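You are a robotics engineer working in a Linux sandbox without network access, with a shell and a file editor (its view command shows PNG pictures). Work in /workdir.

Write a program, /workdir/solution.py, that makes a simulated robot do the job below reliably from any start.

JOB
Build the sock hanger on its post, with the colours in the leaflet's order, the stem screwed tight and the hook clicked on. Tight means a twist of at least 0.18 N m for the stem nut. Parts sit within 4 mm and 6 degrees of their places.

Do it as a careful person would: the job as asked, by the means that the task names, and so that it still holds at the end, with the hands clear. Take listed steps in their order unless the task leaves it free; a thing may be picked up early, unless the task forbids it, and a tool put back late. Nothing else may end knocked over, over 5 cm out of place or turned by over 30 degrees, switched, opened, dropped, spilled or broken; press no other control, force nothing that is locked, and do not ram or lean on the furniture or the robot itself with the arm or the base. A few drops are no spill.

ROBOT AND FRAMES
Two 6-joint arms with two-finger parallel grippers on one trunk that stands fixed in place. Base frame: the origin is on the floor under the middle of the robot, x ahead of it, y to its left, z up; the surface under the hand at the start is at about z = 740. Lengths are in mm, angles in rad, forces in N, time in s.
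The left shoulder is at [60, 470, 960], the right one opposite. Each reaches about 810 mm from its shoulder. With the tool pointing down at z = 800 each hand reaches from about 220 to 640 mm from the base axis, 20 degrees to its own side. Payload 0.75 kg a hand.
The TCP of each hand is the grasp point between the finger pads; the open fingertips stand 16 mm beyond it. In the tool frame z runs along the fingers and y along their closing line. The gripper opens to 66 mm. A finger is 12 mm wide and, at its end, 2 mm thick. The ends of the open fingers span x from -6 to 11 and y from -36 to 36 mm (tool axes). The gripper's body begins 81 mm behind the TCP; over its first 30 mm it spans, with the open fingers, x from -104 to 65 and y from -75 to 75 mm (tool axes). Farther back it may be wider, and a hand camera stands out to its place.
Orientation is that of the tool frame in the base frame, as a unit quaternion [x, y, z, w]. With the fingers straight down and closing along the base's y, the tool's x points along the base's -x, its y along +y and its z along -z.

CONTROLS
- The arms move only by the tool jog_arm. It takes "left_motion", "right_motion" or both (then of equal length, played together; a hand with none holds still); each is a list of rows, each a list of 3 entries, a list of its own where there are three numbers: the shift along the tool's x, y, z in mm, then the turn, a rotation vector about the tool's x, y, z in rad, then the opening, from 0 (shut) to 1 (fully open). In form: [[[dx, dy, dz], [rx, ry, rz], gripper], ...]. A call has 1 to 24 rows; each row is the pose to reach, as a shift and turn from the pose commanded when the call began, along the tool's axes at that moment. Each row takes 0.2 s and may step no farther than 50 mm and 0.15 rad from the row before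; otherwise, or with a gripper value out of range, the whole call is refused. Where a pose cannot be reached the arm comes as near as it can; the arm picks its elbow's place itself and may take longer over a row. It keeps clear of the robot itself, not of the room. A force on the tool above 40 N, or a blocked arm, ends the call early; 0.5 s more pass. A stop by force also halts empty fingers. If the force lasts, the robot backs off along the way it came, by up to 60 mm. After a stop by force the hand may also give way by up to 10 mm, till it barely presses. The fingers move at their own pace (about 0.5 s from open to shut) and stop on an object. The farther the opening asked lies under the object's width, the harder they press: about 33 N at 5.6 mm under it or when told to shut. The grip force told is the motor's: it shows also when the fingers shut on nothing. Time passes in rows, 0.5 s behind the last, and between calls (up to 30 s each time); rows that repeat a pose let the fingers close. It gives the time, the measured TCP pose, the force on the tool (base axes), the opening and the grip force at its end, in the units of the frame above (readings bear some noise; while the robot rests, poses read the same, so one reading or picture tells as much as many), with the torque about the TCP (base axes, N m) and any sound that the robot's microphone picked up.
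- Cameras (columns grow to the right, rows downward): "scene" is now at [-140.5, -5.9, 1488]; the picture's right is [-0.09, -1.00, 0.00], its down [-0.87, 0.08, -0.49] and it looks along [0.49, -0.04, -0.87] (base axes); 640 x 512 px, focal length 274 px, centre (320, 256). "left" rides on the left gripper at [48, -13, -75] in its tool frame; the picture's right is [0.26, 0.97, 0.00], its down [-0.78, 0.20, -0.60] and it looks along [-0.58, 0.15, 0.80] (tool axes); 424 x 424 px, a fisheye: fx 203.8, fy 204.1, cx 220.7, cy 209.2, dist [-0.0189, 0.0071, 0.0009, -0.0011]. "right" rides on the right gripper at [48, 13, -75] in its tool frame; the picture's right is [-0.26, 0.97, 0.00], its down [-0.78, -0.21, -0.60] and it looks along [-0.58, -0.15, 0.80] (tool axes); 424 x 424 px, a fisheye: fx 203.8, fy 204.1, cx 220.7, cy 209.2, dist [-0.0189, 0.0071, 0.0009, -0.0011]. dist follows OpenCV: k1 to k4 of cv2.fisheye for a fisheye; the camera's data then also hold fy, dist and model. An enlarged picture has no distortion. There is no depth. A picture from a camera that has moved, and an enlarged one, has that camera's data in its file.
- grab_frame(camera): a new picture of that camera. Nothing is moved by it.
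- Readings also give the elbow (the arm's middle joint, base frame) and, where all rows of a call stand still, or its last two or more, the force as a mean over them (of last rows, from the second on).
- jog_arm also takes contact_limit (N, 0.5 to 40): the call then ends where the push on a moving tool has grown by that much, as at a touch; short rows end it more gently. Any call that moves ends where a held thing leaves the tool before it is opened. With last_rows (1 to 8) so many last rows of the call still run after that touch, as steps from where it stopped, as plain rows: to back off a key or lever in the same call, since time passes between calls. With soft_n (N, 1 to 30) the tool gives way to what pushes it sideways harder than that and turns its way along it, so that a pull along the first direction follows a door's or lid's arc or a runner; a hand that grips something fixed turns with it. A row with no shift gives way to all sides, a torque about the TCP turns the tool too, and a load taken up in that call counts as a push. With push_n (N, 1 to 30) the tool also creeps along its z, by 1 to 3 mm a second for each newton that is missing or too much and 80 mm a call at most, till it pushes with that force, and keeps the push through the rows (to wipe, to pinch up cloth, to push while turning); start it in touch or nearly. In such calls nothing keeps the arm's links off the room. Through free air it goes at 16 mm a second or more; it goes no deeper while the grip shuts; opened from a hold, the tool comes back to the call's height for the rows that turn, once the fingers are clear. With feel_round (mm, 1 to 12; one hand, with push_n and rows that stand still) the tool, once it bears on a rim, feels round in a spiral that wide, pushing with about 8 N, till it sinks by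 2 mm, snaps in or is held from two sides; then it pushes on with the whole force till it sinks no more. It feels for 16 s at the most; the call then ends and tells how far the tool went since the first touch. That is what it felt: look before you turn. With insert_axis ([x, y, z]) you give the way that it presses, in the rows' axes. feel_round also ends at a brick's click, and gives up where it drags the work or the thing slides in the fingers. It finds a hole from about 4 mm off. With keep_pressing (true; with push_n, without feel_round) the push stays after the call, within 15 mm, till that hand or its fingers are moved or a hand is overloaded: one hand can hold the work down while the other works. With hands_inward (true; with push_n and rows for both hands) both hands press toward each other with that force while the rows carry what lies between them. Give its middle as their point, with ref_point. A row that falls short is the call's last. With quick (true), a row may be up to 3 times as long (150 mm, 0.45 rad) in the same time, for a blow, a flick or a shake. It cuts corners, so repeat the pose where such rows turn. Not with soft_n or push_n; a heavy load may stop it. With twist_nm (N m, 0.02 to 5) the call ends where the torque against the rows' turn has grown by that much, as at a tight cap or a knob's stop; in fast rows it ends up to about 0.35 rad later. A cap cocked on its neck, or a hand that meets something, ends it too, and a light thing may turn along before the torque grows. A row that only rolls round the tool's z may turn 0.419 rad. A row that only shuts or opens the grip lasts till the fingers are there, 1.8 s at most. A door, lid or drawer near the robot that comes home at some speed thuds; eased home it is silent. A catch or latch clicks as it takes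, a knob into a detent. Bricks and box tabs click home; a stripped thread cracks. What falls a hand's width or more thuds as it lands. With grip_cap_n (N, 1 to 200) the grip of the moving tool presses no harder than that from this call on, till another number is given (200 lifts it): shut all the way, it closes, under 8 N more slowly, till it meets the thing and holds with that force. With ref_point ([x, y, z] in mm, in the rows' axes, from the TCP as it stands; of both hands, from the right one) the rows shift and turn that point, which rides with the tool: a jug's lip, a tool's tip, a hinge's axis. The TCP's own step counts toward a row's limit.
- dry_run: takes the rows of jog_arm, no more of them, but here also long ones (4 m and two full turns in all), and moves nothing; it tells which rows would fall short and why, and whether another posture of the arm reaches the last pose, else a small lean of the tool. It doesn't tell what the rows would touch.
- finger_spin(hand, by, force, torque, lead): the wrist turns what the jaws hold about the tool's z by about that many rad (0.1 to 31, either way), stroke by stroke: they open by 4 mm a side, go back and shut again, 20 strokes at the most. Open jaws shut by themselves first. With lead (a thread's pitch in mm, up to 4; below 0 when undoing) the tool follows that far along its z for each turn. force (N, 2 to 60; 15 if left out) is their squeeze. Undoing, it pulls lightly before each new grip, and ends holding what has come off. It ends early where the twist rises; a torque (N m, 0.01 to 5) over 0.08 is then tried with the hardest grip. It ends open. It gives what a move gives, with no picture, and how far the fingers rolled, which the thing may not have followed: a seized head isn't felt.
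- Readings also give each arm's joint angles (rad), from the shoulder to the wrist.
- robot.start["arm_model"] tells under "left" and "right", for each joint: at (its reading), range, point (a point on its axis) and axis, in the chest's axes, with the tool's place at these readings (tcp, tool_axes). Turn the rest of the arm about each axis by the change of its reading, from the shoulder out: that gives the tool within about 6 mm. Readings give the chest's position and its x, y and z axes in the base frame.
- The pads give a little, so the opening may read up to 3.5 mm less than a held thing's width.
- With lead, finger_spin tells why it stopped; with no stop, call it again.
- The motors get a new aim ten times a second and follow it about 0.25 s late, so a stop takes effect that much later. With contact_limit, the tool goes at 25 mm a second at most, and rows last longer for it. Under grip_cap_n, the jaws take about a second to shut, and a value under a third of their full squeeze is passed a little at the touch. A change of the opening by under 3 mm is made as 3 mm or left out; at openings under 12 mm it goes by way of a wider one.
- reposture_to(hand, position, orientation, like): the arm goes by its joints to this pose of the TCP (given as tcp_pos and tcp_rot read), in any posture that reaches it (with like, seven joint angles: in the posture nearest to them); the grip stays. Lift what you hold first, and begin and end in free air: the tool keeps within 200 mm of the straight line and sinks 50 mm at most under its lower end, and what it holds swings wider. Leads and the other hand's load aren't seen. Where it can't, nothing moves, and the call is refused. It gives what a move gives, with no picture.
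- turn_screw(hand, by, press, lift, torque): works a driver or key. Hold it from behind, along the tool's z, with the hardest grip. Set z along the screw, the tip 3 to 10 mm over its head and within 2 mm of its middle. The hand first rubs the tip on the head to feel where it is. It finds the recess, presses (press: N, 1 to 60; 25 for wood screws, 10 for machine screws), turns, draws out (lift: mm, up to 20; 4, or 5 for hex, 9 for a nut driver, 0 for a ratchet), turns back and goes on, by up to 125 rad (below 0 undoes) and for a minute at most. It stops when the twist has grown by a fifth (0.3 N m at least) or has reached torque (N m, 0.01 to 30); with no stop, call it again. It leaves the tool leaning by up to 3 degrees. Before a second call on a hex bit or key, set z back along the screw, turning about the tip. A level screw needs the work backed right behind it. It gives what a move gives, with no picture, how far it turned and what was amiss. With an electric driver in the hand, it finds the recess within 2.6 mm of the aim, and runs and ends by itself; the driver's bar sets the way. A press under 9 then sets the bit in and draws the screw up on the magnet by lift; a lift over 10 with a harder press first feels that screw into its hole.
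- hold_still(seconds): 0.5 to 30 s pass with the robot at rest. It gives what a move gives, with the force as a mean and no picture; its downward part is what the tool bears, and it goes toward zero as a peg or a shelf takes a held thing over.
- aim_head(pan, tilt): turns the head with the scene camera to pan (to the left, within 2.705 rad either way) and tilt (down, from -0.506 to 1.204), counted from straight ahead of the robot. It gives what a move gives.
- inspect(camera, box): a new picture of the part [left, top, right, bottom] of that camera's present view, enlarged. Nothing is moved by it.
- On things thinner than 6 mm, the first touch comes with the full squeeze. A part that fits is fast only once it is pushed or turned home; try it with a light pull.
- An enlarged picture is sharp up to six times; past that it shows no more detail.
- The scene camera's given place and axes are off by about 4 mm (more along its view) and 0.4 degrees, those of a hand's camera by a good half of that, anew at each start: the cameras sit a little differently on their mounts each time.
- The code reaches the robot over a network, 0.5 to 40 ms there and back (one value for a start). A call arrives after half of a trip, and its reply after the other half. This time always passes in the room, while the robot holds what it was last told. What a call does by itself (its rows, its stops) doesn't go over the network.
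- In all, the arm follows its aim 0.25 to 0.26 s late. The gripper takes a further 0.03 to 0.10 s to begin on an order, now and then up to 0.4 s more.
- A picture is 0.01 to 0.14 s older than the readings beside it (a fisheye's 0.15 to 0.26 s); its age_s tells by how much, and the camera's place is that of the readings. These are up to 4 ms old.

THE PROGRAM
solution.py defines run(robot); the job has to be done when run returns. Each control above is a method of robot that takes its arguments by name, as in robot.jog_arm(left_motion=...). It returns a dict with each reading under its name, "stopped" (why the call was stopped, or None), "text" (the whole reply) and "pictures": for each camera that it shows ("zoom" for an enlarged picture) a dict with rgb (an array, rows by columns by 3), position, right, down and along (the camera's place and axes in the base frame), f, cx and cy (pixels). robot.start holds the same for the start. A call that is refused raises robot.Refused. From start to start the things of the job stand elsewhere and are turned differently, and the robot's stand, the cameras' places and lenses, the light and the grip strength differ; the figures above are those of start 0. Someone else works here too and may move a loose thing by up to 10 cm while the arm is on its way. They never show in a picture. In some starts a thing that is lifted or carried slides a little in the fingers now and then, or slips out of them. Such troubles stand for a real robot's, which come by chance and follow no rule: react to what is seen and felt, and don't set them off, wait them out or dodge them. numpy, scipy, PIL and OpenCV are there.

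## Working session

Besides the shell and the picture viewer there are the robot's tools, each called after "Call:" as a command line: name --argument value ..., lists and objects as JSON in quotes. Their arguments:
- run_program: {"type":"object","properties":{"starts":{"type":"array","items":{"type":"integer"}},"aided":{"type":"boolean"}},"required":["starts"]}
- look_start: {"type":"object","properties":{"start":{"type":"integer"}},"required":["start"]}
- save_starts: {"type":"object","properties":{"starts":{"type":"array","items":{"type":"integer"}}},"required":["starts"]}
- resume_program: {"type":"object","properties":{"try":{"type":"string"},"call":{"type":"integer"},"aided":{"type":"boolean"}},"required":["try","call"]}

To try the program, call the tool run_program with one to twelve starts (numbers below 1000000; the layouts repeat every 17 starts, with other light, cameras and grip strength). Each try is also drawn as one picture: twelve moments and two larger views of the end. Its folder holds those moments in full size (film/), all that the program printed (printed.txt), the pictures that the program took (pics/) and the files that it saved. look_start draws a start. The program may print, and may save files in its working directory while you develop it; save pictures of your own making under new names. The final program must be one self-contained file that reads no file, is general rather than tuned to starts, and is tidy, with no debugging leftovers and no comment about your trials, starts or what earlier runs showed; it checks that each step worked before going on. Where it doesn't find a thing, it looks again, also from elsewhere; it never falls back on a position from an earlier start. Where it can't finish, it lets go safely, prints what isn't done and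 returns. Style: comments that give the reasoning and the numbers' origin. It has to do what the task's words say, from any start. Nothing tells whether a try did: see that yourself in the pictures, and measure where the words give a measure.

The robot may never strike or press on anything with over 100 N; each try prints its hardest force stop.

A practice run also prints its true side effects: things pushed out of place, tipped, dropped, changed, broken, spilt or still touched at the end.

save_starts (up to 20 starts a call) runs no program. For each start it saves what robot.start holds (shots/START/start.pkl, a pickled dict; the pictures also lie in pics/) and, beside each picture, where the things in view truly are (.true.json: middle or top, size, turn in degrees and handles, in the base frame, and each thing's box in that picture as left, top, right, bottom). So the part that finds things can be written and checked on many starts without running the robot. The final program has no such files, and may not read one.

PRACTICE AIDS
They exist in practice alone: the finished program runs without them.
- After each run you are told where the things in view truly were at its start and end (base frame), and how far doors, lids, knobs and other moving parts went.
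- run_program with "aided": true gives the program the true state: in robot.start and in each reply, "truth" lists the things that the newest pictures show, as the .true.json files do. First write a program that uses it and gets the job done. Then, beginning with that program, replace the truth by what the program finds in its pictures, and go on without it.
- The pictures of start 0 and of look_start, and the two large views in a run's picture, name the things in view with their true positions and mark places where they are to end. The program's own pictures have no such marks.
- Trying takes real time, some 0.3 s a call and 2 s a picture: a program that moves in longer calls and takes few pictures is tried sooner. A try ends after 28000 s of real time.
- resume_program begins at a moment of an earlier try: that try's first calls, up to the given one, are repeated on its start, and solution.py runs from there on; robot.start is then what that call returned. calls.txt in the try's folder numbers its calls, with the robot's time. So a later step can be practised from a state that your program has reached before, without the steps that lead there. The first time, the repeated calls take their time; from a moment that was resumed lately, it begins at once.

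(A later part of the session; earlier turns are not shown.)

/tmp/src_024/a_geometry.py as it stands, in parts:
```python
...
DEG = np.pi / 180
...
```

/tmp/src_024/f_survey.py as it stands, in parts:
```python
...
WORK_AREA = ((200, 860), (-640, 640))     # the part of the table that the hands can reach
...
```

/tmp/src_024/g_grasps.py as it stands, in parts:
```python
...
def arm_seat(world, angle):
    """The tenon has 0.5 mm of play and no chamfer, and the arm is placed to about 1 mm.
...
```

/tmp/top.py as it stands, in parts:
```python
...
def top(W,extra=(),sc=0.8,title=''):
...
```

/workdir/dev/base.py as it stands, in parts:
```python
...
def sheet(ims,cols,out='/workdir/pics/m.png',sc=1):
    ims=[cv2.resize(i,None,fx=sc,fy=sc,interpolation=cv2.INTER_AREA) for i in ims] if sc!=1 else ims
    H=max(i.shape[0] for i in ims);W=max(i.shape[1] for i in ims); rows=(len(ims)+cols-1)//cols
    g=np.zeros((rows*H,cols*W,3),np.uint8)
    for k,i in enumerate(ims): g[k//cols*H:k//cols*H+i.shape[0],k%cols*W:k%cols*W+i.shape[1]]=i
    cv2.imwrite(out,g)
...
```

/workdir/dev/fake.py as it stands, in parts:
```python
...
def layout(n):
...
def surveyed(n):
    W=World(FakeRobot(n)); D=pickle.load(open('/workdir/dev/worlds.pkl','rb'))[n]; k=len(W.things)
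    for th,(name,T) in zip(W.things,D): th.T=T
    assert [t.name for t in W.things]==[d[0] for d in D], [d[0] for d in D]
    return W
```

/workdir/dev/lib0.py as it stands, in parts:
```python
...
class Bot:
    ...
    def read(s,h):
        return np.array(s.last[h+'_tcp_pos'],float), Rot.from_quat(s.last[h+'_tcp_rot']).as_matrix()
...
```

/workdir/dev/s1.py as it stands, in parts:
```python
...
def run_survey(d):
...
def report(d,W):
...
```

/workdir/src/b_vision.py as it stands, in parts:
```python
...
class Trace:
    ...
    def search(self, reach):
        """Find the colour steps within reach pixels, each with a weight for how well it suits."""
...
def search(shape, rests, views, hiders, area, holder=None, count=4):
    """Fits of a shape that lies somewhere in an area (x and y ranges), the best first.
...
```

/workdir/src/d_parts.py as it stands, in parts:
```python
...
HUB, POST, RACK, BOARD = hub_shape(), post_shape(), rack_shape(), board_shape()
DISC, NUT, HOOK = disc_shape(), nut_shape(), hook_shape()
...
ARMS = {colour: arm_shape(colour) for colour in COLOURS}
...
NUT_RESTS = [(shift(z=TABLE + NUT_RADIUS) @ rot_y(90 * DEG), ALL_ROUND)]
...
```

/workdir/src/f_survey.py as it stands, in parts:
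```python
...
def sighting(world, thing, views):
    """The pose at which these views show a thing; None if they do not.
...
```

```bash
cd /workdir && cat src/h_handling.py
```

```text
# ---------------------------------------------------------------------------
# Picking up, passing from hand to hand, letting go
# ---------------------------------------------------------------------------

class Plan:
    """Which hand picks a thing up by which grasp, and where it lays it down if it cannot mount it so."""

    def __init__(self, cost, hand, grasp, spot=None):
        self.cost, self.hand, self.grasp, self.spot = cost, hand, grasp, spot


def plan_for(world, thing, seat, coming=()):
    """The cheapest plan that brings a thing into a hand that can mount it; None if there is none.

    coming are obstacles that are not there yet. Only a peg arm is long enough to change hands;
    if once is not enough, it is taken as it best can be, and passed to and fro.
    """
    obstacles, grasps = world.standing(thing) + list(coming), thing.grasps
    picks = {hand: pick_costs(hand, thing.T, grasps, obstacles) for hand in world.hands}
    mounts = {hand: seat.costs(hand, grasps, obstacles).min(0) for hand in world.hands}

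    def cheapest(costs):
        return [Plan(costs(hand).min(), hand, grasps[costs(hand).argmin()])
                for hand in world.hands if np.isfinite(costs(hand)).any()]

    plans = cheapest(lambda hand: picks[hand] + mounts[hand])
    if not plans and thing in world.arms:
        for hand in world.hands:
            found = plan_handover(world, hand, grasps, picks[hand], mounts[world.other(hand)], obstacles)
            plans += [Plan(found[0] + 2, hand, found[1])] if found else []
        plans = plans or cheapest(lambda hand: picks[hand] + 20)
    return min(plans, key=lambda plan: plan.cost, default=None)


def free_spots(world, obstacles):
    """Places on the table with room for a part, clear of the star and the table's edges, and that room."""
    grid = np.array(list(itertools.product(np.arange(90 - TABLE_FRONT, 200, 25),
                                           np.arange(90 - TABLE_SIDE, TABLE_SIDE - 89, 25), [0])))
    spots = grid[np.linalg.norm(grid, axis=1) > STAR_RADIUS + 75] + [*world.hub.T[:2, 3], TABLE + 12]
    room = clearance(spots[:, None], 0, obstacles[1:], 130)
    return spots[room > 70], room[room > 70]


def laid_flat(thing, T):
    """T moved so that the thing's middle is at x = y = 0, and it hangs a millimetre above the table."""
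    centre = apply(T, middle(thing.shape))
    return shift(-centre[0], -centre[1], TABLE + 1 - apply(T, thing.shape.corners)[:, 2].min()) @ T


def plan_relay(world, thing, seat, coming=()):
    """The plan to lay a thing on a free spot from where the same hand can later take it to its seat.

    Failing that, a spot where it is at least easy to pick up again will do.
    """
    now, plans = world.standing(thing), []
    later, centre = now + list(coming), apply(thing.T, middle(thing.shape))
    flat, (spots, room) = laid_flat(thing, thing.T), free_spots(world, later)
    for hand in world.hands:
        picks = pick_costs(hand, thing.T, thing.grasps, now)
        best = np.argsort(picks)[:min(60, np.isfinite(picks).sum())]
        if not len(best):
            continue
        mounts = seat.costs(hand, thing.grasps, later).min(0)
        able = np.isfinite(mounts)
        # A lying part is best taken from its upper end, so that end should point at the shoulder.
        out = spots - shoulder(hand.side)
        offs = np.array([0] if thing.shape is DISC else [0, 30, -30, 60, -60, 90, -90]) * DEG
        turns = heading(out)[:, None] + offs - heading(centre - shoulder(hand.side) if thing.shape is DISC
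                                                       else -thing.T[:3, 2])
        effort = (np.linalg.norm(spots - centre, axis=1) / 600 + (130 - room) / 40)[:, None]
        effort = effort + np.abs(offs) / 2 + np.abs(wrap(turns)) / 4
        tried = 0
        for i, j in zip(*np.unravel_index(np.argsort(effort, None), effort.shape)):
            T = shift(*spots[i, :2]) @ rot_z(turns[i, j]) @ flat
            lays = picks[best] + pick_costs(hand, T, [thing.grasps[k] for k in best], now)
            if np.isfinite(lays).any():
                again = pick_costs(hand, T, thing.grasps, later)
                cost = lays.min() + effort[i, j] + 2 * min((again + mounts)[able].min(initial=np.inf), again.min() + 5)
                plans.append(Plan(cost, hand, thing.grasps[best[lays.argmin()]], spot=T))
                tried += 1
                if tried >= 12 and min(plan.cost for plan in plans) < 10 or tried == 60:
                    break
    return min(plans, key=lambda plan: plan.cost, default=None)


def middle(shape):
    return (shape.corners.min(0) + shape.corners.max(0)) / 2


def sight(world, hand, thing, T, front, mm, deg):
    """Go to the pose front and find a thing that is thought to be at T. Returns its pose or None.

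    It may be off by mm along the base's axes and by deg about its own. One picture tells the
    distance badly, so the hand also looks from beside, on its way there.
    """
    mate, marks = world.other(hand), apply(T, thing.shape.corners)
    steps = np.array(list(itertools.product((25, 0, -25, -50), (55, -55, 35, -35), (10, -10, -45))))
    asides = front @ np.array([shift(*step) for step in steps])
    costs = strain(hand, asides[None]) + np.linalg.norm(asides[:, :3, 3] - hand.at[:3, 3], axis=1) / 300
    costs += (55 - np.abs(steps[:, 1])) / 20
    costs += [3 * gripper_shape(round(hand.opening)).blocks(hand.eye[:3, 3], apply(inv(aside), marks), 2).mean()
              for aside in asides]
    costs[hand_clearance(hand, asides, hand.opening, world.standing() + world.bodies(mate)) < 15] = np.inf
    views = []
    for tool in [asides[costs.argmin()], front] if np.isfinite(costs).any() else [front]:
        world.go(hand, tool)
        views.insert(0, hand.look(marks, 20))
    if len(views) == 1:                                   # then its known height has to tell the distance
        mm = np.multiply(mm, [1, 1, 0.1])
    cov = spread(mm, 0) + spread(0, deg, T @ shift(*middle(thing.shape)), T[:3, 3])
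    fit = locate(thing.shape, T, cov, views, world.standing(thing)[1:] + [mate.gripper], 2.5 * np.max(mm))
    for view in views: note('sight', view=pack(view), T=fit.T, guess=T, name=thing.name)  # DEV
    say('sight', thing.name, len(views), '%.2f' % fit.score, fmt(gap(T, fit.T)))  # DEV
    return fit.T if fit.score > FOUND else None


def close_on(hand, thing, T, grasp):
    """Go straight to the grasp of a thing at T, and shut the fingers on it."""
    target = T @ grasp.T
    hand.follow(hand.line(target, 12))
    hand.settle(target, 1.0, 2)
    # The fingers draw the thing into their middle plane and square to their faces.
    slip = gap(inv(grasp.T), inv(hand.at) @ T)
    pinch = nudged(inv(grasp.T), slip * [1, 0, 1, 0, 0, 0])
    hand.grip(0)
    say('close', hand.name, 'width %.1f' % hand.width, fmt(slip))  # DEV
    if not hand.shut_on(grasp.width):
        hand.grip(grasp.width + PICK_GAP)
        hand.follow(hand.line(hand.at @ shift(z=-APPROACH), 12))
        return None
    return pinch


def pick(world, thing, planner):
    """Pick a thing up by the planner's plan, made anew if the thing is not where it was."""
    for _ in range(6):
        if thing.T is None:
            find(world, thing)
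        plan, planned = planner(), thing.T
        if plan is None:
            raise Trouble(f"no hand can get at the {thing.name}")
        hand, grasp = plan.hand, plan.grasp
        say('plan', thing.name, hand.name, gname(grasp), '%.1f' % plan.cost, '' if plan.spot is None else plan.spot[:2, 3])  # DEV
        hand.opening = grasp.width + PICK_GAP
        # What lies on the table may lie partly on the board, and so aslant. A round part's spin is no matter.
        turns = [1, 1, 4] if thing.racked else [5, 5, 0.01 if thing.shape in (DISC, NUT) else 5]
        T = sight(world, hand, thing, planned, planned @ grasp.T @ shift(z=-APPROACH), [6, 6, 3], turns)
        if T is None:
            find(world, thing)
            continue
        world.move(thing, T)
        moved = gap(planned @ grasp.T, T @ grasp.T)
        if (norm(moved[:3]) > 15 or norm(moved[3:]) > 12 * DEG
                or np.isinf(pick_costs(hand, T, [grasp], world.standing(thing))[0])):
            continue
        hand.follow(hand.line(T @ grasp.T @ shift(z=-25), 15))
        thing.held = close_on(hand, thing, T, grasp)
        if thing.held is not None:
            hand.load, hand.grasp, thing.T, thing.lay, thing.plan = thing, grasp, None, T, plan
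            return hand.follow(hand.line(shift(z=32) @ hand.at, 8))
    raise Trouble(f"the {thing.name} could not be picked up")


def let_go(hand):
    """Open the fingers a little and draw them back along themselves, as far as the arm allows."""
    hand.grip(min(hand.width + 1.5 + RELEASE_GAP, FULL_OPENING))
    hand.load = None
    path = hand.line(hand.at @ shift(z=-APPROACH), 12)
    hand.follow(path[:max(2, int(np.cumprod(joint_room(path) > -0.1).sum()))])


def hand_over(world, giver, seat):
    """Pass a peg arm to the other hand: by a grasp that can mount it or, failing that, by any.

    The giver holds it at a meeting place; the other hand looks at it there and takes it.
    """
    taker, thing, obstacles = world.other(giver), giver.load, world.standing()
    for costs in (seat.costs(taker, ARM_GRASPS, obstacles).min(0),
                  np.array([grasp.cost + 2 * grasp.mounts for grasp in ARM_GRASPS])):
        found = plan_handover(world, giver, [giver.grasp], np.zeros(1), costs, obstacles)
        if found:
            break
    else:
        raise Trouble(f"the other hand cannot take the {thing.name}")
    take, meeting, back = found[2:]
    say('pass', taker.name, gname(take), '%.1f' % found[0])  # DEV
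    world.go(giver, meeting @ giver.grasp.T)
    for _ in range(3):
        T = giver.at @ thing.held
        taker.opening = take.width + PICK_GAP
        T = sight(world, taker, thing, T, T @ take.T @ back, 4, 2.5)
        if T is None:
            continue
        taker.follow(taker.line(T @ take.T @ nudged(np.eye(4), 0.5 * gap(np.eye(4), back)), 15))
        held = close_on(taker, thing, T, take)
        if held is not None:
            taker.load, taker.grasp, thing.held = thing, take, held
            return let_go(giver)
    raise Trouble(f"the {thing.name} could not be passed from hand to hand")


def lay_down(world, hand, T):
    """Set the load down at T, which is a millimetre above the table."""
    thing = hand.load
    target = T @ inv(thing.held)
    world.go(hand, shift(z=30) @ target)
    hand.follow(hand.line(shift(z=-1.5) @ target, 6))
    thing.T = shift(z=-1) @ T
    let_go(hand)


def set_aside(world, hand):
    """Lay the load, the way up that it lay before, on the nearest free spot that the hand can reach."""
    thing, obstacles = hand.load, world.standing()
    spots, grasp = free_spots(world, obstacles)[0], Grasp(inv(thing.held), hand.grasp.width, 0, False)
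    for spot in spots[np.argsort(np.linalg.norm(spots - hand.at[:3, 3], axis=1))]:
        poses = shift(*spot[:2]) @ rot_z(ALL_ROUND[::2]) @ laid_flat(thing, thing.lay)
        costs = [pick_costs(hand, T, [grasp], obstacles)[0] for T in poses]
        if min(costs) < 2:
            return lay_down(world, hand, poses[np.argmin(costs)])
    raise Trouble(f"there is no place to set the {thing.name} down")


def fetch(world, thing, seat):
    """Bring a thing into a hand that can mount it, passing it on or laying it down anew if need be."""
    for _ in range(8):
        hand = world.holder(thing)
        if hand is None:
            pick(world, thing, lambda: plan_for(world, thing, seat) or plan_relay(world, thing, seat))
        elif np.isfinite(seat.costs(hand, [hand.grasp], world.standing())).any():
            return hand
        elif thing in world.arms:
            hand_over(world, hand, seat)
        elif thing.plan.spot is not None:
            lay_down(world, hand, thing.plan.spot)
        else:
            set_aside(world, hand)
    raise Trouble(f"the {thing.name} cannot be taken so that it can be mounted")


def clear_away(world, thing, seat):
    """Move a loose part that would be hard to get at under or beside the finished star."""
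    star = [(ARMS["blue"], arm_seat(world, k * 45 * DEG).T) for k in range(8)]
    if world.holder(thing):
        set_aside(world, world.holder(thing))
    if thing.T is None:
        find(world, thing)
    away = norm((apply(thing.T, middle(thing.shape)) - seat.T[:3, 3])[:2])
    if away < STAR_RADIUS + 130:
        later = plan_for(world, thing, seat, star) if away > STAR_RADIUS + 40 else None
        if (later is None or later.cost > 1.5) and plan_relay(world, thing, seat, star):
            pick(world, thing, lambda: plan_relay(world, thing, seat, star))
            lay_down(world, thing.plan.hand, thing.plan.spot)


# ---------------------------------------------------------------------------
# Measuring a held part against its seat, with the idle hand as a second eye
# ---------------------------------------------------------------------------

def watch(world, hand, thing, parts, tools):
    """Bring the idle hand to where it sees a thing from the side, as it and the tool take these poses."""
    idle = world.other(hand)
    marks = apply(parts[0], thing.shape.skin[np.linalg.norm(thing.shape.skin, axis=1) < 26])
    spot = marks.mean(0)
    # The spot lies straight ahead of the camera, so the idle hand's own fingers do not hide it.
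    choices = np.array(list(itertools.product(range(0, 360, 15), (15, 25, 35, 45), (200, 240, 290), (0, 90, -90))))
    around, above, far, roll = choices.T
    poses = shift(*spot) @ rot_z(around * DEG) @ rot_y((90 + above) * DEG) @ rot_z(roll * DEG)
    poses[:, :3, 3] -= poses[:, :3, 2] * far[:, None] + poses[:, :3, :3] @ idle.eye[:3, 3]
    costs = strain(idle, poses[None]) + np.abs(idle.joints_for(poses) - idle.joints).max(1) / 4
    costs += np.abs(poses[:, :3, 2] @ unit(spot - apply(tools[0], hand.eye[:3, 3]))) + far / 200 + above / 60
    if thing.shape in ARMS.values():          # a bar shows its pitch from the side only
        costs += 1.5 * np.abs(poses[:, :3, 2] @ parts[0][:3, 0])
    working = [body for T in tools for body in arm_bodies(hand, T, hand.width)]
    obstacles = world.standing() + working + [(thing.shape, T) for T in parts]
    best = np.argsort(costs)[:min(150, np.isfinite(costs).sum())]
    best = best[hand_clearance(idle, poses[best], idle.width, obstacles) > 22]
    for k in best:
        eye = apply(poses[k], idle.eye[:3, 3])
        costs[k] += 4 * np.any([shape.blocks(apply(inv(T), eye), apply(inv(T), marks))
                                for shape, T in world.standing(thing)[1:] + working[:1]], 0).mean()
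        if thing.shape.colour == "white":     # it hardly shows against the leaflet or the bright room
            behind = eye + (marks - eye) * (eye[2] - TABLE) / np.maximum(eye[2] - marks[:, 2:], 1)
            sheet = inv(world.leaflet.T)
            costs[k] += 2 * (LEAFLET.blocks(apply(sheet, eye), apply(sheet, behind), 15)
                             | (np.abs(behind[:, 1]) > TABLE_SIDE)).mean()
    if not take_post(world, idle, poses[best[np.argsort(costs[best])]]):
        raise Trouble(f"there is no place from which to watch the {thing.name}")


def take_post(world, idle, posts):
    """Go to the first of these poses that can be reached, and keep those that look another way."""
    idle.leave()
    for _ in range(2 * (len(posts) > 0)):
        for post in posts[:5]:
            path = world.route(idle, post)
            if path is not None:
                say('watch %.0f %.0f' % (heading(post[:3, 2]) / DEG % 360, np.arcsin(-post[2, 2]) / DEG))  # DEV
                idle.follow(path)
                idle.posts = [T for T in posts if angle_between(T[:3, 2], post[:3, 2]) > 18 * DEG]
                return True
        world.park(idle)
    return False


def fit_to_seat(world, hand, thing, seat, views, part):
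    """Find from both hands' pictures where they and a part truly are, as counted from its seat.

    A part in the fingers can slide along them and tip about their closing line; one that was let
    go in its seat may stand too high. Returns how well the watching hand made out the part (0 if
    it did not find the seat), the part's pose as the hands count it so far, and both hands' nudges.
    """
    idle, held, centre, base = world.other(hand), thing is hand.load, seat.T[:3, 3], seat.references[0]
    own, mate = hand.gripper, idle.gripper
    covs = [spread(3, 1.2), spread(3, 1.2), spread([2, 0.7, 2], [0.7, 3, 0.7], hand.at @ shift(z=10), centre)
            if held else spread([0.7, 0.7, 4], [1, 2, 2], part, centre)]
    start = np.zeros((3, 6))
    for k, view in enumerate(views):
        hiders = world.standing(thing, base)[1:] + [own, mate, (thing.shape, part)]
        seen = locate(base.shape, base.T, covs[k], [view], hiders, 8, 2)
        start[k] = -gap(shift(*centre), seen.T @ inv(base.T) @ shift(*centre)) * (seen.score > FAINT)
    references = [(ref.shape, ref.T, [0, 0, 0]) for ref in seat.references]
    hiders = [(*own, [1, 0, 0]), (*mate, [0, 1, 0])]
    hiders += [(*body, [0, 0, 0]) for body in world.standing(thing, *seat.references)[1:]]
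    shapes = [thing.shape] + ([GLARING_ARMS[thing.shape.colour]] if thing in world.arms else [])
    x, shares, counts = max((adjust([(shape, part, [int(held), 0, 1])] + references, hiders,
                                    list(zip(views, ([1, 0, 0], [0, 1, 0]))), covs, centre, start, (16, 8, 4, 2, 1.2))
                             for shape in shapes), key=lambda fit: fit[1][0, 1])
    pooled = (shares * counts)[1:].sum(0) / (counts[1:].sum(0) + 5)
    for k, view in enumerate(views):  # DEV
        note('measure', view=pack(view), x=x, held=held, part=part, centre=centre, name=thing.name, k=k, own=own[1], mate=mate[1], widths=(hand.width, idle.width), things=[(t.name, t.T) for t in world.things if t is not thing], refs=[r.name for r in seat.references])  # DEV
    say('measure', np.r_[shares[0], pooled], np.r_[counts[0], counts[1:].sum(0)].astype(int), 'tool', fmt(x[0]), 'part', fmt(x[2]))  # DEV
    return shares[0, 1] * (pooled[1] > FAINT), nudged(part, x[2], centre), x[:2]


def slid_load(world, hand, view):
    """The pose that suits a picture best, for a load that may have slid or tipped far in the fingers."""
    thing, pinch = hand.load, hand.at @ shift(z=10)
    hiders = world.standing()[1:] + [hand.gripper]
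    guesses = pinch @ rot_y(np.arange(-36, 37, 12) * DEG) @ shift(z=-10) @ thing.held
    fit = max((locate(thing.shape, T, spread([6, 2, 6], [1, 6, 1], pinch, T[:3, 3]), [view], hiders, 16, 2)
               for T in guesses), key=lambda fit: fit.score * min(fit.points, 60))
    slip = gap(thing.held, inv(hand.at) @ fit.T)
    say('slid', '%.2f' % fit.score, fit.points, fmt(slip))  # DEV
    return hand.at @ nudged(thing.held, slip * [1, 0, 1, 0, 1, 0])


def measure(world, hand, thing, seat):
    """Fit a part to its seat, from other sides too if need be. Returns whether that worked."""
    idle, held, base = world.other(hand), thing is hand.load, seat.references[0]
    skin, top = thing.shape.skin, base.shape.skin[base.shape.skin[:, 2] > -1]
    for posts_left in (2, 1, 0):
        world.link.call("hold_still", seconds=0.5)        # the pictures are up to 0.26 s old
        part = hand.at @ thing.held if held else thing.T
        points = np.vstack([apply(part, skin[np.linalg.norm(skin, axis=1) < 45]), apply(base.T, top)])
        views = [hand.look(points, 6), idle.look(points, 6)]
        fits = [fit_to_seat(world, hand, thing, seat, views, part)]
        if held and fits[0][0] < FOUND + 0.05:
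            fits.append(fit_to_seat(world, hand, thing, seat, views, slid_load(world, hand, views[1])))
        score, part, nudges = max(fits, key=lambda fit: fit[0])
        if score > (FAINT if thing.shape.colour == "white" else FOUND):
            break
        if not posts_left or not take_post(world, idle, idle.posts):
            return False
    if held:
        thing.held = inv(hand.at) @ part
    else:
        thing.T = part
    for eye, nudge in zip((hand, idle), nudges):
        eye.fix = nudged(eye.fix, nudge, seat.T[:3, 3])
    return True
```

```bash
cd /workdir && for f in build spy kin k1 off resume e14 s1 fake t13 ed; do echo "## $f"; cat dev/$f.py; done; echo; cat /tmp/top.py; ls runs* tries* 2>/dev/null | head -80; ls
```

```text
## build
# build.py [extra files]: the development build; build.py final: the program as handed in
import glob, sys
final = sys.argv[1:] == ['final']
files = sorted(glob.glob('/workdir/src/[a-y]_*.py')) + ([] if final else sys.argv[1:] or ['/workdir/dev/spy.py'])
text = ''.join(open(f).read() for f in files)
if final:
    text = ''.join(line for line in text.splitlines(True) if not line.rstrip().endswith('# DEV'))
open('/workdir/solution.py', 'w').write(text)
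compile(text, 'solution.py', 'exec')
## spy


# ---- development logging ----
import pickle, traceback
np.set_printoptions(precision=2, suppress=True, linewidth=200)
LOG = []
def note(tag, **k): LOG.append(dict(tag=tag, **k))
def pack(v):
    d = {k: x for k, x in v.__dict__.items() if k not in ('smooth', '_likeness', 'hiders')}
    d['own'] = [(WORLD[0].hands[int(norm(WORLD[0].hands[1].at - T) < 1e-6)].width, T) for _, T in v.hiders]
    d['rgb'] = v.rgb.astype(np.uint8)
    return d
def fmt(d): return '%s mm %s deg' % (np.round(d[:3], 2), np.round(d[3:] / DEG, 2))
def save(): pickle.dump(LOG, open('log.pkl', 'wb'))
WORLD = []
SAY = open('say.txt', 'w', 1)
def say(*a): print('%4.0f' % WORLD[0].link.reply['time_s'], *a, file=SAY)
def gname(g):
    z = g.T[:3, 2]; p = apply(g.T, [3, 0, 10]); return '[%.0f,%.0f/%+.0f%s]' % (p[0], p[2], np.arctan2(z[0], -z[2]) / DEG, 't' if g.T[0, 0] < 0 else 'o')
class Counted:
    """Counts the robot's calls, so that a try can be resumed."""
    def __init__(s, robot, start=None, n=0): s.robot, s.start, s.Refused, s.n = robot, start or robot.start, robot.Refused, n
    def __getattr__(s, name):
        def call(**k):
            r = getattr(s.robot, name)(**k); s.n += 1
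            if name not in ('inspect', 'grab_frame'): s.last = s.n
            return r
        return call
HAND_KEYS = ('errors', 'fix', 'lead', 'command', 'opening', 'seat', 'mount')
def snap(W, label, **more):
    R = W.link.robot
    start = {k: v for k, v in R.start.items() if k not in ('pictures', 'text', 'truth')}
    start['pictures'] = {c: {**p, 'rgb': np.shape(p['rgb'])} for c, p in R.start['pictures'].items()}
    note('snap', label=label, call=R.n, start=start, head_fix=W.head_fix, more=more, time=W.link.reply['time_s'],
         heard=W.link.heard, things=[(t.name, t.T, t.held, t.mounted, t.lay, t.plan and t.plan.spot) for t in W.things],
         hands=[({k: np.copy(getattr(h, k)) if getattr(h, k) is not None else None for k in HAND_KEYS}, h.load and W.things.index(h.load), h.grasp and dict(h.grasp.__dict__)) for h in W.hands])
    save()
def restore(robot, S):
    start = dict(S['start']); start['pictures'] = {c: {**p, 'rgb': np.zeros(p['rgb'], np.uint8)} for c, p in start['pictures'].items()}
    W = World(Counted(robot, start, S['call'])); WORLD.append(W); W.head_fix = S['head_fix']
    W.link.heard = S.get('heard', '')
    for t, row in zip(W.things, S['things']):
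        assert t.name == row[0]
        t.T, t.held, t.mounted = row[1:4]
        if len(row) > 4: t.lay, t.plan = row[4], Plan(0, None, None, row[5])
    for h, (d, load, grasp) in zip(W.hands, S['hands']):
        h.__dict__.update(d); h.opening = float(h.opening); h.load = load and W.things[load]; h.grasp = grasp and Grasp(**grasp)
    W.link.call('hold_still', seconds=0.5)
    return W
## kin
exec(open('/workdir/dev/fake.py').read())
# kinematic stand-in: moves succeed exactly, cameras confirm the belief
VERBOSE=False; ROWS=[0]
def say(*a):
    if VERBOSE: print('   ',*a)
def _put(h,q):
    r=h.link.reply=dict(h.link.reply); T=forward(h.side,q); r[h.name+'_joint angles']=np.insert(q,2,0); r[h.name+'_tcp_pos']=T[:3,3]; r[h.name+'_tcp_rot']=Rotation.from_matrix(T[:3,:3]).as_quat()
    r[h.name+'_grip_width']=h.opening if h.opening>0 else getattr(h,'on',0)
def _follow(h,path,**o):
    path=np.array(path); ROWS[0]+=len(path)+4
    if joint_room(path).min()<-0.12: print('      ROOM',h.name,joint_room(path).min(),path[joint_room(path).argmin()])
    _put(h,path[-1])
Hand.follow=_follow
Hand.play=lambda h,aims,**o:_follow(h,aims)
Hand.leading=lambda h,path:(path,0)
Hand.settle=lambda h,T,*a:_put(h,h.joints_for(T))
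def _grip(h,o): h.opening=o; _put(h,h.joints)
Hand.grip=_grip
Hand.look=lambda h,*a:None
def locate(shape,T,*a,**k): return Fit(T,0.8,100)
def measure(world,hand,thing,seat):
    if thing is not hand.load and hand.opening==0 and thing in world.arms: thing.T=seat.T@rot_y(DROOP); say('poked by',hand.name)
    if thing is world.hook and thing is not hand.load: HK.append(1); world.link.heard='snap'*(len(HK)>1); thing.T=shift(z=-height(seat,thing.T))@thing.T
    return True
_close=close_on
def close_on(hand,thing,T,grasp): hand.on=grasp.width-1; r=_close(hand,thing,T,grasp); hand.on=0 if r is None else hand.on; return r

HK=[]
def snap(*a,**k): pass
Link.call=lambda s,*a,**k:s.reply
Hand.shut_on=lambda h,w:True
Hand.bear=lambda *a:None
Hand.relax=lambda h:None
SN=[0]
def stroke(hand,tools,steps):
    SN[0]+=1; drive(hand,hand.joints_for(tools[1:]))
    if SN[0]==1: print('    stroke',hand.name,len(tools),'lean %.0f'%(angle_between(tools[0][:3,2],-EZ)/DEG))
    for k in range(steps): yield float(SN[0]>6)
def survey(W):
    SN[0]=0; HK.clear()
    for h in W.hands: W.park(h)
    return [('blue', 90*DEG), ('green', 135*DEG), ('yellow', 0.0), ('pink', 45*DEG)]
## k1
exec(open('/workdir/dev/kin.py').read())
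VERBOSE=len(sys.argv)>2
for n in eval(sys.argv[1]):
    W=surveyed(n); t=time.time(); ROWS[0]=0; done=[]
    try:
        build(W,done); withdraw(W)
        print(n,'ok rows',ROWS[0],'%.0fs'%(time.time()-t),flush=True)
    except Trouble as e: print(n,'TROUBLE',e,len(done),'%.0fs'%(time.time()-t),flush=True)
## off
# offline restore of a snapshot, with the kinematic stand-in
exec(open('/workdir/dev/kin.py').read())
def offline(run,label,k=-1):
    L=load(run); S=[e for e in L if e['tag']=='snap' and e['label']==label][k]
    class R:
        class Refused(Exception): pass
    R.start=dict(S['start']); R.start['pictures']={c:{**p,'rgb':np.zeros(p['rgb'],np.uint8)} for c,p in R.start['pictures'].items()}
    W=World(R); W.head_fix=S['head_fix']
    for t,row in zip(W.things,S['things']): t.T,t.held,t.mounted=row[1:4]
    for h,(d,ld,g) in zip(W.hands,S['hands']):
        h.__dict__.update(d); h.opening=float(h.opening); h.load=ld and W.things[ld]; h.grasp=g and Grasp(**g)
        if h.command is not None: _put(h,inverse(h.side,h.command))
    return W
## resume
# resume.py RUN LABEL experiment.py : build with the snapshot embedded as STATE
import sys, glob, pickle, base64, zlib, subprocess
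d = sorted(glob.glob('/workdir/runs/%s*' % sys.argv[1]))[0]
snaps = [e for e in pickle.load(open(d + '/log.pkl', 'rb')) if e['tag'] == 'snap']
print([(e['label'], e['call'], round(e['time'])) for e in snaps])
S = [e for e in snaps if e["label"] == sys.argv[2]][int(sys.argv[4]) if len(sys.argv) > 4 else -1]
open('/tmp/state.py', 'w').write("\nimport base64, zlib\nSTATE = pickle.loads(zlib.decompress(base64.b64decode(%r)))\n" % base64.b64encode(zlib.compress(pickle.dumps(S))))
subprocess.run(['python3', '/workdir/dev/build.py', '/workdir/dev/spy.py', '/tmp/state.py', sys.argv[3]], check=True)
print('try', d.split('/')[-1], 'call', S['call']); print(''.join(open(d + '/calls.txt').readlines()[max(0, S['call'] - 2):S['call'] + 1]))
## e14


def run(robot):
    W = restore(robot, STATE)
    send = Hand.send
    def spy(h, poses, **o):
        for start in range(0, len(poses), 24):
            chunk = poses[start:start + 24]
            r = send(h, chunk, **o)
            d = gap(chunk[-1], h.reading)
            say('send', h.name, len(chunk), chunk[-1][:3, 3], fmt(d), h.joints, inverse(h.side, chunk[-1]))
            if norm(d[:3]) > 35 or norm(d[3:]) > 0.15:
                say(h.link.reply['text']); say({k: v for k, v in h.link.reply.items() if k not in ('pictures', 'text')})
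                for T in chunk: say('   ', T[:3, 3], inverse(h.side, T))
                raise KeyboardInterrupt
        return r
    Hand.send = spy
    try:
        arm = [a for a in W.arms if a.shape is ARMS['blue'] and not a.mounted][0]
        done = [a for a in W.arms if a.mounted][0]
        seat = arm_seat(W, heading(done.T[:3, 0]) - heading(W.hub.T[:3, 0]) + np.pi)
        hand = fetch(W, arm, seat)
        present(W, hand, seat)
    except KeyboardInterrupt:
        pass
    save()
## s1
exec(open('/workdir/dev/fake.py').read())
# offline survey from the pictures of earlier tries, against the true layouts
import os, re
def picture(path):
    d=json.load(open(path[:-3]+'json')); d['rgb']=cv2.imread(path)[:,:,::-1]; return d
def calibrate(world,hub): return hub
def pictures(d):
    z=sorted(glob.glob(d+'/pics/*_zoom.png'))[:4]; s=sorted(glob.glob(d+'/pics/*_scene.png'))[1]
    return picture(s),[View(picture(p)) for p in z]
def run_survey(d):
    global head_views, overviews
    n=int(d.split('start')[1])%17; whole,V=pictures(d)
    R=FakeRobot(n); W=World(R); R.grab_frame=lambda camera:{'pictures':{'scene':whole}}
    head_views=lambda w:V[:3]; overviews=lambda w:iter(()); W.look=lambda *a:V[3]
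    for h in W.hands: h.fix=shift(0,0,2000)
    W.views=V; W.n=n
    try: W.colours=survey(W)
    except Trouble as e: print(d,'TROUBLE',e)
    return W
def report(d,W):
    ref=layout(W.n); off=ref.hub.T[:3,3]-W.hub.T[:3,3]; out=''; used=[]
    for th in W.things[1:]:
        if th.T is None: out+=' NO '+th.name; continue
        T=shift(*off[:2])@th.T
        if th.name in('rack','post','leaflet','hub'): continue
        mid=middle(th.shape)*([1,1,1] if th.shape is not HOOK else [0,0,1])
        c=[u for u in ref.things if u.shape is th.shape and u.T is not None and u not in used]
        if not c: out+=' %s ?'%th.name[:2]; continue
        u=min(c,key=lambda u:norm(apply(u.T,mid)-apply(T,mid))); used.append(u); e=norm(apply(u.T,mid)-apply(T,mid))
        a=angle_between(u.T[:3,0],T[:3,0])/DEG if th in W.arms else angle_between(u.T[:3,2],T[:3,2])/DEG
        out+=' %s %.0f/%.0f%s'%(th.name[:2],e,a,'!!' if e>9 or a>12 else '')
    print(d[14:],W.n,off.round(0),out,flush=True)
DIRS=sorted(d for p in ('012','013','023','024') for d in glob.glob('/workdir/runs/%s_*'%p))+sorted(d for d in glob.glob('/workdir/runs/0[2-9]*') if d[14:17]>'026' and os.path.exists(d+'/pics/009_scene.png'))
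if __name__=='__main__':
    for d in eval('DIRS'+sys.argv[1]): report(d,run_survey(d))
## fake
exec(open('/workdir/dev/base.py').read())
class FakeRobot:
    class Refused(Exception): pass
    def __init__(s,n): s.start=pickle.load(open('/workdir/shots/%d/start.pkl'%n,'rb'))
def layout(n):
    W=World(FakeRobot(n)); W.things=W.things[:1]; things=[]
    for f in glob.glob('/workdir/shots/%d/pics/*.true.json'%n):
        for t in json.load(open(f))['things']:
            if not any(t['name']==u['name'] and t['centre']==u['centre'] for u in things): things.append(t)
    W.arms=[]
    for t in things:
        x,y,z=t['centre']; a=t['yaw']*DEG; n_=t['name']
        if 'peg arm' in n_:
            c=n_.split()[0]; T=shift(x,y,0)@rot_z(a)@shift(-66)@RACK_RESTS[0][0]
            W.arms.append(W.add(c,ARMS[c],T,grasps=ARM_GRASPS)); W.add('rack',RACK,T@rot_y(-2*DEG))
        elif 'hub' in n_: W.hub=W.add('hub',HUB,shift(x,y,823)); W.add('post',POST,W.hub.T); W.add('leaflet',LEAFLET,shift(x+215,y,740)@LEAFLET_LEAN)
        elif 'disc' in n_: W.disc=W.add('disc',DISC,shift(x,y,740),DISC_RESTS,DISC_GRASPS)
        elif 'nut' in n_: W.nut=W.add('nut',NUT,shift(x,y)@rot_z(a+np.pi)@shift(-33)@NUT_RESTS[0][0],NUT_RESTS,NUT_GRASPS)
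        elif 'hook' in n_: W.hook=W.add('hook',HOOK,shift(x,y,z-747)@rot_z(a-np.pi/2)@shift(-45)@HOOK_RESTS[0][0],HOOK_RESTS,HOOK_GRASPS)
        elif 'board' in n_: W.add('board',BOARD,shift(x,y,740)@rot_z(a+np.pi/2))
    return W
def gname(g): 
    z=g.T[:3,2]; p=apply(g.T,[3,0,10]); return 'x%.0f/%+.0f%s'%(p[0],np.arctan2(z[0],-z[2])/DEG,'t' if g.T[0,0]<0 else 'o')

def surveyed(n):
    W=World(FakeRobot(n)); D=pickle.load(open('/workdir/dev/worlds.pkl','rb'))[n]; k=len(W.things)
    for th,(name,T) in zip(W.things,D): th.T=T
    assert [t.name for t in W.things]==[d[0] for d in D], [d[0] for d in D]
    return W
## t13
import runpy, pickle, os, sys, numpy as np
os.chdir('/tmp'); G=runpy.run_path('/workdir/solution.py')
class R:
    class Refused(Exception): pass
    start=pickle.load(open('/workdir/shots/3/start.pkl','rb'))
    def inspect(s,camera,box): return {'pictures':{'zoom':s.start['pictures'][camera]}}
    def hold_still(s,**k): return s.start
W=G['World'](G['Counted'](R())); G['WORLD'].append(W)
v=W.hands[1].look(np.array([400,0,800.])); G['note']('x',view=G['pack'](v)); W.hands[0].load=W.nut; W.hands[0].grasp=W.nut.grasps[0]; G['snap'](W,'a',way=np.eye(4)); G['say']('hi')
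S=pickle.load(open('log.pkl','rb'))[-1]; W2=G['restore'](R(),S); print(S['call'],W2.hands[0].load.name,len(pickle.dumps(S)))
## ed
def sub(p,*pairs):
    p='/workdir/'+p; s=open(p).read()
    for a,b in pairs:
        assert s.count(a)==1,(p,a,s.count(a))
        s=s.replace(a,b)
    open(p,'w').write(s)
def between(p,a,b,new):
    p='/workdir/'+p; s=open(p).read(); i=s.index(a); j=len(s) if b is None else s.index(b,i)
    open(p,'w').write(s[:i]+new+s[j:])

exec(open('/workdir/dev/off.py').read())
COL={'blue':(220,120,40),'green':(60,170,60),'yellow':(0,200,230),'pink':(180,110,250),'white':(150,150,150),'teal':(160,160,0),'wood':(90,140,190),'red wood':(60,90,160)}
def top(W,extra=(),sc=0.8,title=''):
    H,Wd=int(720*sc),int(1320*sc); im=np.full((H,Wd,3),255,np.uint8)
    P=lambda p:np.c_[(660-p[:,1])*sc,(880-p[:,0])*sc].round().astype(np.int32)
    items=[(t.shape,t.T) for t in W.things[1:] if t.T is not None]
    items.sort(key=lambda it:it[0].colour not in('wood','red wood'))
    for k,(S,T) in enumerate(items+list(extra)):
        for h in S.hulls:
            c=cv2.convexHull(P(apply(T,h.points)))
            if k<len(items): cv2.fillConvexPoly(im,c,COL[S.colour])
            cv2.polylines(im,[c],True,(0,0,0) if k<len(items) else (0,0,255),1)
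    e=W.hub.T[0,3]-TABLE_FRONT; cv2.line(im,*map(tuple,P(np.array([[e,650],[e,-650.]])).tolist()),(0,0,0))
    return label(im,title)
runs:
002_start0
003_start0
004_start0
005_start0
006_start0
007_start0
008_start0
009_start0
010_start0
011_start0
012_start1
012_start2
012_start3
012_start4
012_start5
012_start6
012_start7
012_start8
012_start9
013_start0
013_start10
013_start11
013_start12
013_start13
013_start14
013_start15
013_start16
014_start0
014_start3
014_start5
014_start9
016_start0
016_start3
016_start5
016_start9
017_start1
017_start10
017_start3
017_start9
018_start1
018_start10
018_start3
018_start9
019_start1
020_start1
021_start1
022_start1
023_start104
023_start105
023_start109
023_start111
024_start204
024_start205
024_start208
024_start209
024_start212
024_start214
024_start215
024_start216
024_start217
024_start218
024_start219
024_start220
025_start214
026_start214
dev
pics
runs
shots
solution.py
src
start0
view_all.py
```

```bash
cd /workdir && cat dev/base.py | head -70; export OMP_NUM_THREADS=1 OPENBLAS_NUM_THREADS=1; cat > /tmp/q1.py <<'E'
__name__='x'
exec(open('/workdir/dev/s1.py').read())
d='/workdir/runs/024_start215'; W=run_survey(d); report(d,W)
ref=layout(W.n); print(ref.nut.T[:3,3])
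print(sighting(W,W.nut,W.views))
known=[o for o in W.things[1:] if o is not W.nut and o.T is not None]
for hid in ([(o.shape,o.T) for o in known],[(o.shape,o.T) for o in known if o.shape is not RACK]):
    for f in search(NUT,NUT_RESTS,W.views,hid,np.array(WORK_AREA)): print(f.score,f.points,f.T[:3,3],f.T[:3,2])
    print()
E
python3 /tmp/q1.py
```

```text
import glob, pickle, json, sys, time
for _f in sorted(glob.glob('/workdir/src/[a-y]_*.py')): exec(compile(open(_f).read(),_f,'exec'))
np.set_printoptions(precision=2, suppress=True, linewidth=200)
def draw(view, items, hiders=(), sc=1):
    im=view.rgb.astype(np.uint8)[:,:,::-1].copy()
    if sc!=1: im=cv2.resize(im,None,fx=sc,fy=sc,interpolation=cv2.INTER_CUBIC)
    for shape,T in items:
        t=Trace(shape,T,view,hiders)
        for (u,v),k in zip((t.uv+0.5)*sc-0.5,t.kind):
            cv2.circle(im,(int(u*16),int(v*16)),12,[(255,0,0),(0,0,255),(0,255,0)][k],-1,cv2.LINE_AA,4)
    return im
def sheet(ims,cols,out='/workdir/pics/m.png',sc=1):
    ims=[cv2.resize(i,None,fx=sc,fy=sc,interpolation=cv2.INTER_AREA) for i in ims] if sc!=1 else ims
    H=max(i.shape[0] for i in ims);W=max(i.shape[1] for i in ims); rows=(len(ims)+cols-1)//cols
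    g=np.zeros((rows*H,cols*W,3),np.uint8)
    for k,i in enumerate(ims): g[k//cols*H:k//cols*H+i.shape[0],k%cols*W:k%cols*W+i.shape[1]]=i
    cv2.imwrite(out,g)
def label(im,t):
    cv2.putText(im,t,(3,16),0,0.55,(0,0,0),3); cv2.putText(im,t,(3,16),0,0.55,(0,255,255),1); return im
def reading(r,h): return pose(Rotation.from_quat(r[h+'_tcp_rot']).as_matrix(), r[h+'_tcp_pos'])
def fmt(d): return '%s mm %s deg'%(np.round(d[:3],2),np.round(d[3:]/DEG,2))
def measure(make, x0, data, iters=4, sigma=1.5, hiders=None):
    """data: list of [views, T]; shape parameters x and poses are fitted together"""
    x=np.array(x0,float)
    for it in range(iters):
        S=make(x); A=np.eye(len(x))*1e-2; b=np.zeros(len(x))
        for n,d in enumerate(data):
            hd=hiders[n] if hiders else ()
            f=refine(S,d[1],d[0],d[1],d[2] if len(d)>2 else spread(10,10),hd,sigmas=(4,2,sigma)); d[1]=f.T
            Js=[];Gs=[];es=[];ws=[]
            for v in d[0]:
                t=Trace(S,f.T,v,hd)
                if len(t.P)<5: continue
                t.search(10); off,sure,J=t.residuals(f.T,sigma*(2 if it<iters-2 else 1))
                G=np.zeros((len(off),len(x)))
                for k in range(len(x)):
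                    y=x.copy(); y[k]+=0.01
                    P2=make(y).edges(apply(inv(f.T),v.camera[:3,3]))[0] if False else CACHE(make,y).edges(apply(inv(f.T),v.camera[:3,3]))[0]
                    from scipy.spatial import cKDTree
                    dd,ii=cKDTree(P2).query(t.P); dP=(P2[ii]-t.P)/0.01; dP[dd>0.05]=0
                    G[:,k]=((dP@f.T[:3,:3].T)*J[:,:3]).sum(1)
                Js.append(J);Gs.append(G);es.append(off);ws.append(sure)
            J=np.vstack(Js);G=np.vstack(Gs);e=np.concatenate(es);w=np.concatenate(ws)[:,None]
            Hp=np.linalg.inv(J.T@(J*w)+np.linalg.inv(d[2] if len(d)>2 else spread(10,10)))
            A+=G.T@(G*w)-G.T@(J*w)@Hp@J.T@(G*w); b+=G.T@(w[:,0]*e)-G.T@(J*w)@Hp@J.T@(w[:,0]*e)
        x+=np.linalg.solve(A,b)
    print('x',x,'sd',np.sqrt(np.diag(np.linalg.inv(A))))
    return x
_c={}
def CACHE(make,y):
    k=(id(make),tuple(y))
    if k not in _c: _c[k]=make(y)
    return _c[k]
def unpack(d):
    v=View.__new__(View); v.__dict__.update(d); v.rgb=d['rgb'].astype(np.float32); v.smooth=cv2.GaussianBlur(v.rgb,(0,0),0.9); v._likeness={}; v.hiders=[(gripper_shape(round(w)),T) for w,T in d.get('own',[])]; return v
def load(run):
    import os
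    d=sorted(glob.glob('/workdir/runs/%s*'%run))[0]
    return pickle.load(open(d+'/log.pkl','rb'))
def scatter(series,W=420,H=330,title=''):
    im=np.full((H,W,3),255,np.uint8); A=np.vstack([np.c_[x,y] for x,y,c in series if len(x)]); lo,hi=A.min(0),A.max(0); lo,hi=lo-(hi-lo)*.05-1e-6,hi+(hi-lo)*.05+1e-6
    P=lambda x,y:(int((x-lo[0])/(hi[0]-lo[0])*W),int(H-(y-lo[1])/(hi[1]-lo[1])*H))
    for k in(0,1):
        st=10**np.floor(np.log10((hi[k]-lo[k])/3)); st*=5 if (hi[k]-lo[k])/st>20 else 2 if (hi[k]-lo[k])/st>10 else 1
        for t in np.arange(np.ceil(lo[k]/st),hi[k]/st)*st:
            a,b=(P(t,lo[1]),P(t,hi[1])) if k==0 else (P(lo[0],t),P(hi[0],t))
            cv2.line(im,a,b,(120,)*3 if abs(t)<1e-9 else (220,)*3); cv2.putText(im,'%g'%t,(a[0]+1,a[1]-2),0,.38,(0,0,0))
    for x,y,c in series:
        for a,b in zip(x,y): cv2.circle(im,P(a,b),3,c,-1)
    cv2.putText(im,title,(40,14),0,.5,(0,0,0)); cv2.rectangle(im,(0,0),(W-1,H-1),(0,0,0)); return im
024_start215 11 [-0. -9. -0.]  bl 2/1 gr 3/1 ye 0/0 pi 2/1 bl 1/0 gr 1/0 ye 3/1 pi 0/0 di 5/0 NO stem nut ho 11/2!! bo 2/0
[ 301.64 -374.4   754.2 ]
[[  -0.      0.93    0.38  301.67]
 [   0.      0.38   -0.93 -364.46]
 [  -1.      0.     -0.    754.29]
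 [   0.      0.      0.      1.  ]]
0.7739447584543171 87 [ 301.67 -364.46  754.29] [ 0.38 -0.93 -0.  ]
0.5195302184488118 72 [ 319.47 -409.52  754.22] [-0.31  0.95  0.  ]
0.25057620154890936 178 [ 305.23 -403.56  754.23] [ 0.97  0.25 -0.  ]
0.22170782248471607 154 [ 355.74 -395.59  754.07] [-0.99 -0.13  0.  ]

0.48585287908494124 165 [ 301.87 -365.27  754.42] [ 0.38 -0.92 -0.01]
0.3007023504134692 199 [ 332.29 -421.63  753.96] [-0.54  0.84  0.  ]
0.2614557839954559 212 [ 355.31 -404.17  754.22] [-1.    0.06 -0.  ]
0.21601301598653636 227 [ 278.81 -398.65  754.27] [ 0.99 -0.1  -0.  ]
```

```bash
cd /workdir && cat dev/e15.py; cut -c1-700 runs/026_start214/say.txt | tail -20; grep -n "out of reach" runs/025_start214/say.txt | cut -c1-300; grep -c "" runs/024_start214/calls.txt; tail -3 runs/024_start214/calls.txt | cut -c1-300; grep -l "out of reach" runs/*/calls.txt | head
```

```text
def run(robot):
    W = restore(robot, dict(STATE, call=129))
    L, R = W.hands
    for h in W.hands: h.command = None
    def dry(h, poses, **more):
        rows = [[S[:3, 3].tolist(), rotvec(S).tolist(), 0.3] for S in inv(h.commanded()) @ poses]
        import time; t = time.time()
        r = robot.dry_run(**{h.name + '_motion': rows})
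        say(time.time() - t, {k: v for k, v in r.items() if k not in ('pictures',)})
    T = R.commanded(); say(T, L.reading)
    dry(R, np.array([shift(z=20 * k) @ T for k in range(1, 4)]))
    dry(R, np.array([shift(z=-20 * k) @ T for k in range(1, 10)]))
    dry(R, np.array([shift(z=-180) @ T]))
    dry(R, np.array([shift(x=-30) @ T, shift(x=-30, z=-180) @ T]))
    dry(R, np.array([shift(x=-60) @ T, shift(x=-60, z=-180) @ T]))
    for z in (0, -50, -100, -150, -200):
        dry(R, np.array([shift(x=-80) @ T, shift(x=-80, z=z) @ T] + [shift(x=-80 + 5 * k, z=z) @ T for k in range(1, 23)]))
    save()
 228 [[  -0.31    0.03    0.95  280.09]
 [  -0.01    1.     -0.03   10.63]
 [  -0.95   -0.01   -0.31 1107.8 ]
 [   0.      0.      0.      1.  ]] [[  0.05  -0.97   0.25 423.1 ]
 [ -0.99  -0.02   0.12  25.  ]
 [ -0.11  -0.26  -0.96 876.2 ]
 [  0.     0.     0.     1.  ]]
 228 0.0831003189086914 {'stopped': None, 'text': 'every row is in reach', 'every row is in reach': ''}
 228 0.08497238159179688 {'stopped': None, 'text': 'every row is in reach', 'every row is in reach': ''}
 228 0.08518576622009277 {'stopped': None, 'text': 'every row is in reach', 'every row is in reach': ''}
 228 0.0875246524810791 {'stopped': None, 'text': 'every row is in reach', 'every row is in reach': ''}
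 228 0.08392763137817383 {'stopped': None, 'text': 'every row is in reach', 'every row is in reach': ''}
 228 0.12912535667419434 {'stopped': None, 'text': 'right hand would fall short: row 20, 21, 22, 23, 24 (row 20: the arm would meet the other arm; short by 5.0 mm and 0.0 rad; no clear posture reaches the last pose from here)', 'right hand would fall short': 'row 20, 21, 22, 23, 24 (row 20: the arm would meet the other arm; short by 5.0 mm and 0.0 rad; no clear posture reaches the last pose from here)'}
 228 0.12679433822631836 {'stopped': None, 'text': 'right hand would fall short: row 22, 23, 24 (row 22: the arm would meet the other arm; short by 4.0 mm and 0.0 rad; no clear posture reaches the last pose from here)', 'right hand would fall short': 'row 22, 23, 24 (row 22: the arm would meet the other arm; short by 4.0 mm and 0.0 rad; no clear posture reaches the last pose from here)'}
 228 0.09508419036865234 {'stopped': None, 'text': 'every row is in reach', 'every row is in reach': ''}
 228 0.0938572883605957 {'stopped': None, 'text': 'every row is in reach', 'every row is in reach': ''}
 228 0.09212660789489746 {'stopped': None, 'text': 'every row is in reach', 'every row is in reach': ''}
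34:right hand out of reach, approached as far as the arm can: row 5 (row 5: the arm would meet the other arm; short by 40.0 mm and 0.0 rad)
39: 226 {'stopped': None, 'time_s': 225.9, 'left_tcp_pos': [423.1, 25.0, 876.2], 'left_tcp_rot': [0.713, -0.687, 0.048, -0.132], 'left_force': [-5.5, 7.7, -1.0], 'left_wrist_torque': [-0.1, -0.11, -0.04], 'left_grip_width': 10.8, 'left_grasp_force': 32.9, 'left_joint angles': [0.983, 0.866, 0.0, 0.8
829
827 1246.3 s inspect
828 1250.5 s jog_arm
829 1254.7 s jog_arm
```

```bash
cd /workdir && export OMP_NUM_THREADS=1 OPENBLAS_NUM_THREADS=1; cat > /tmp/q2.py <<'E'
exec(open('/tmp/top.py').read())
ims=[]
for n in (4,6,13,0,14,12):
    W=surveyed(n)
    star=[(ARMS['blue'],arm_seat(W,k*45*DEG).T) for k in range(8)]
    ims.append(top(W,star,0.55,str(n)))
sheet(ims,2)
E
python3 /tmp/q2.py
```

```text
(no output)
```

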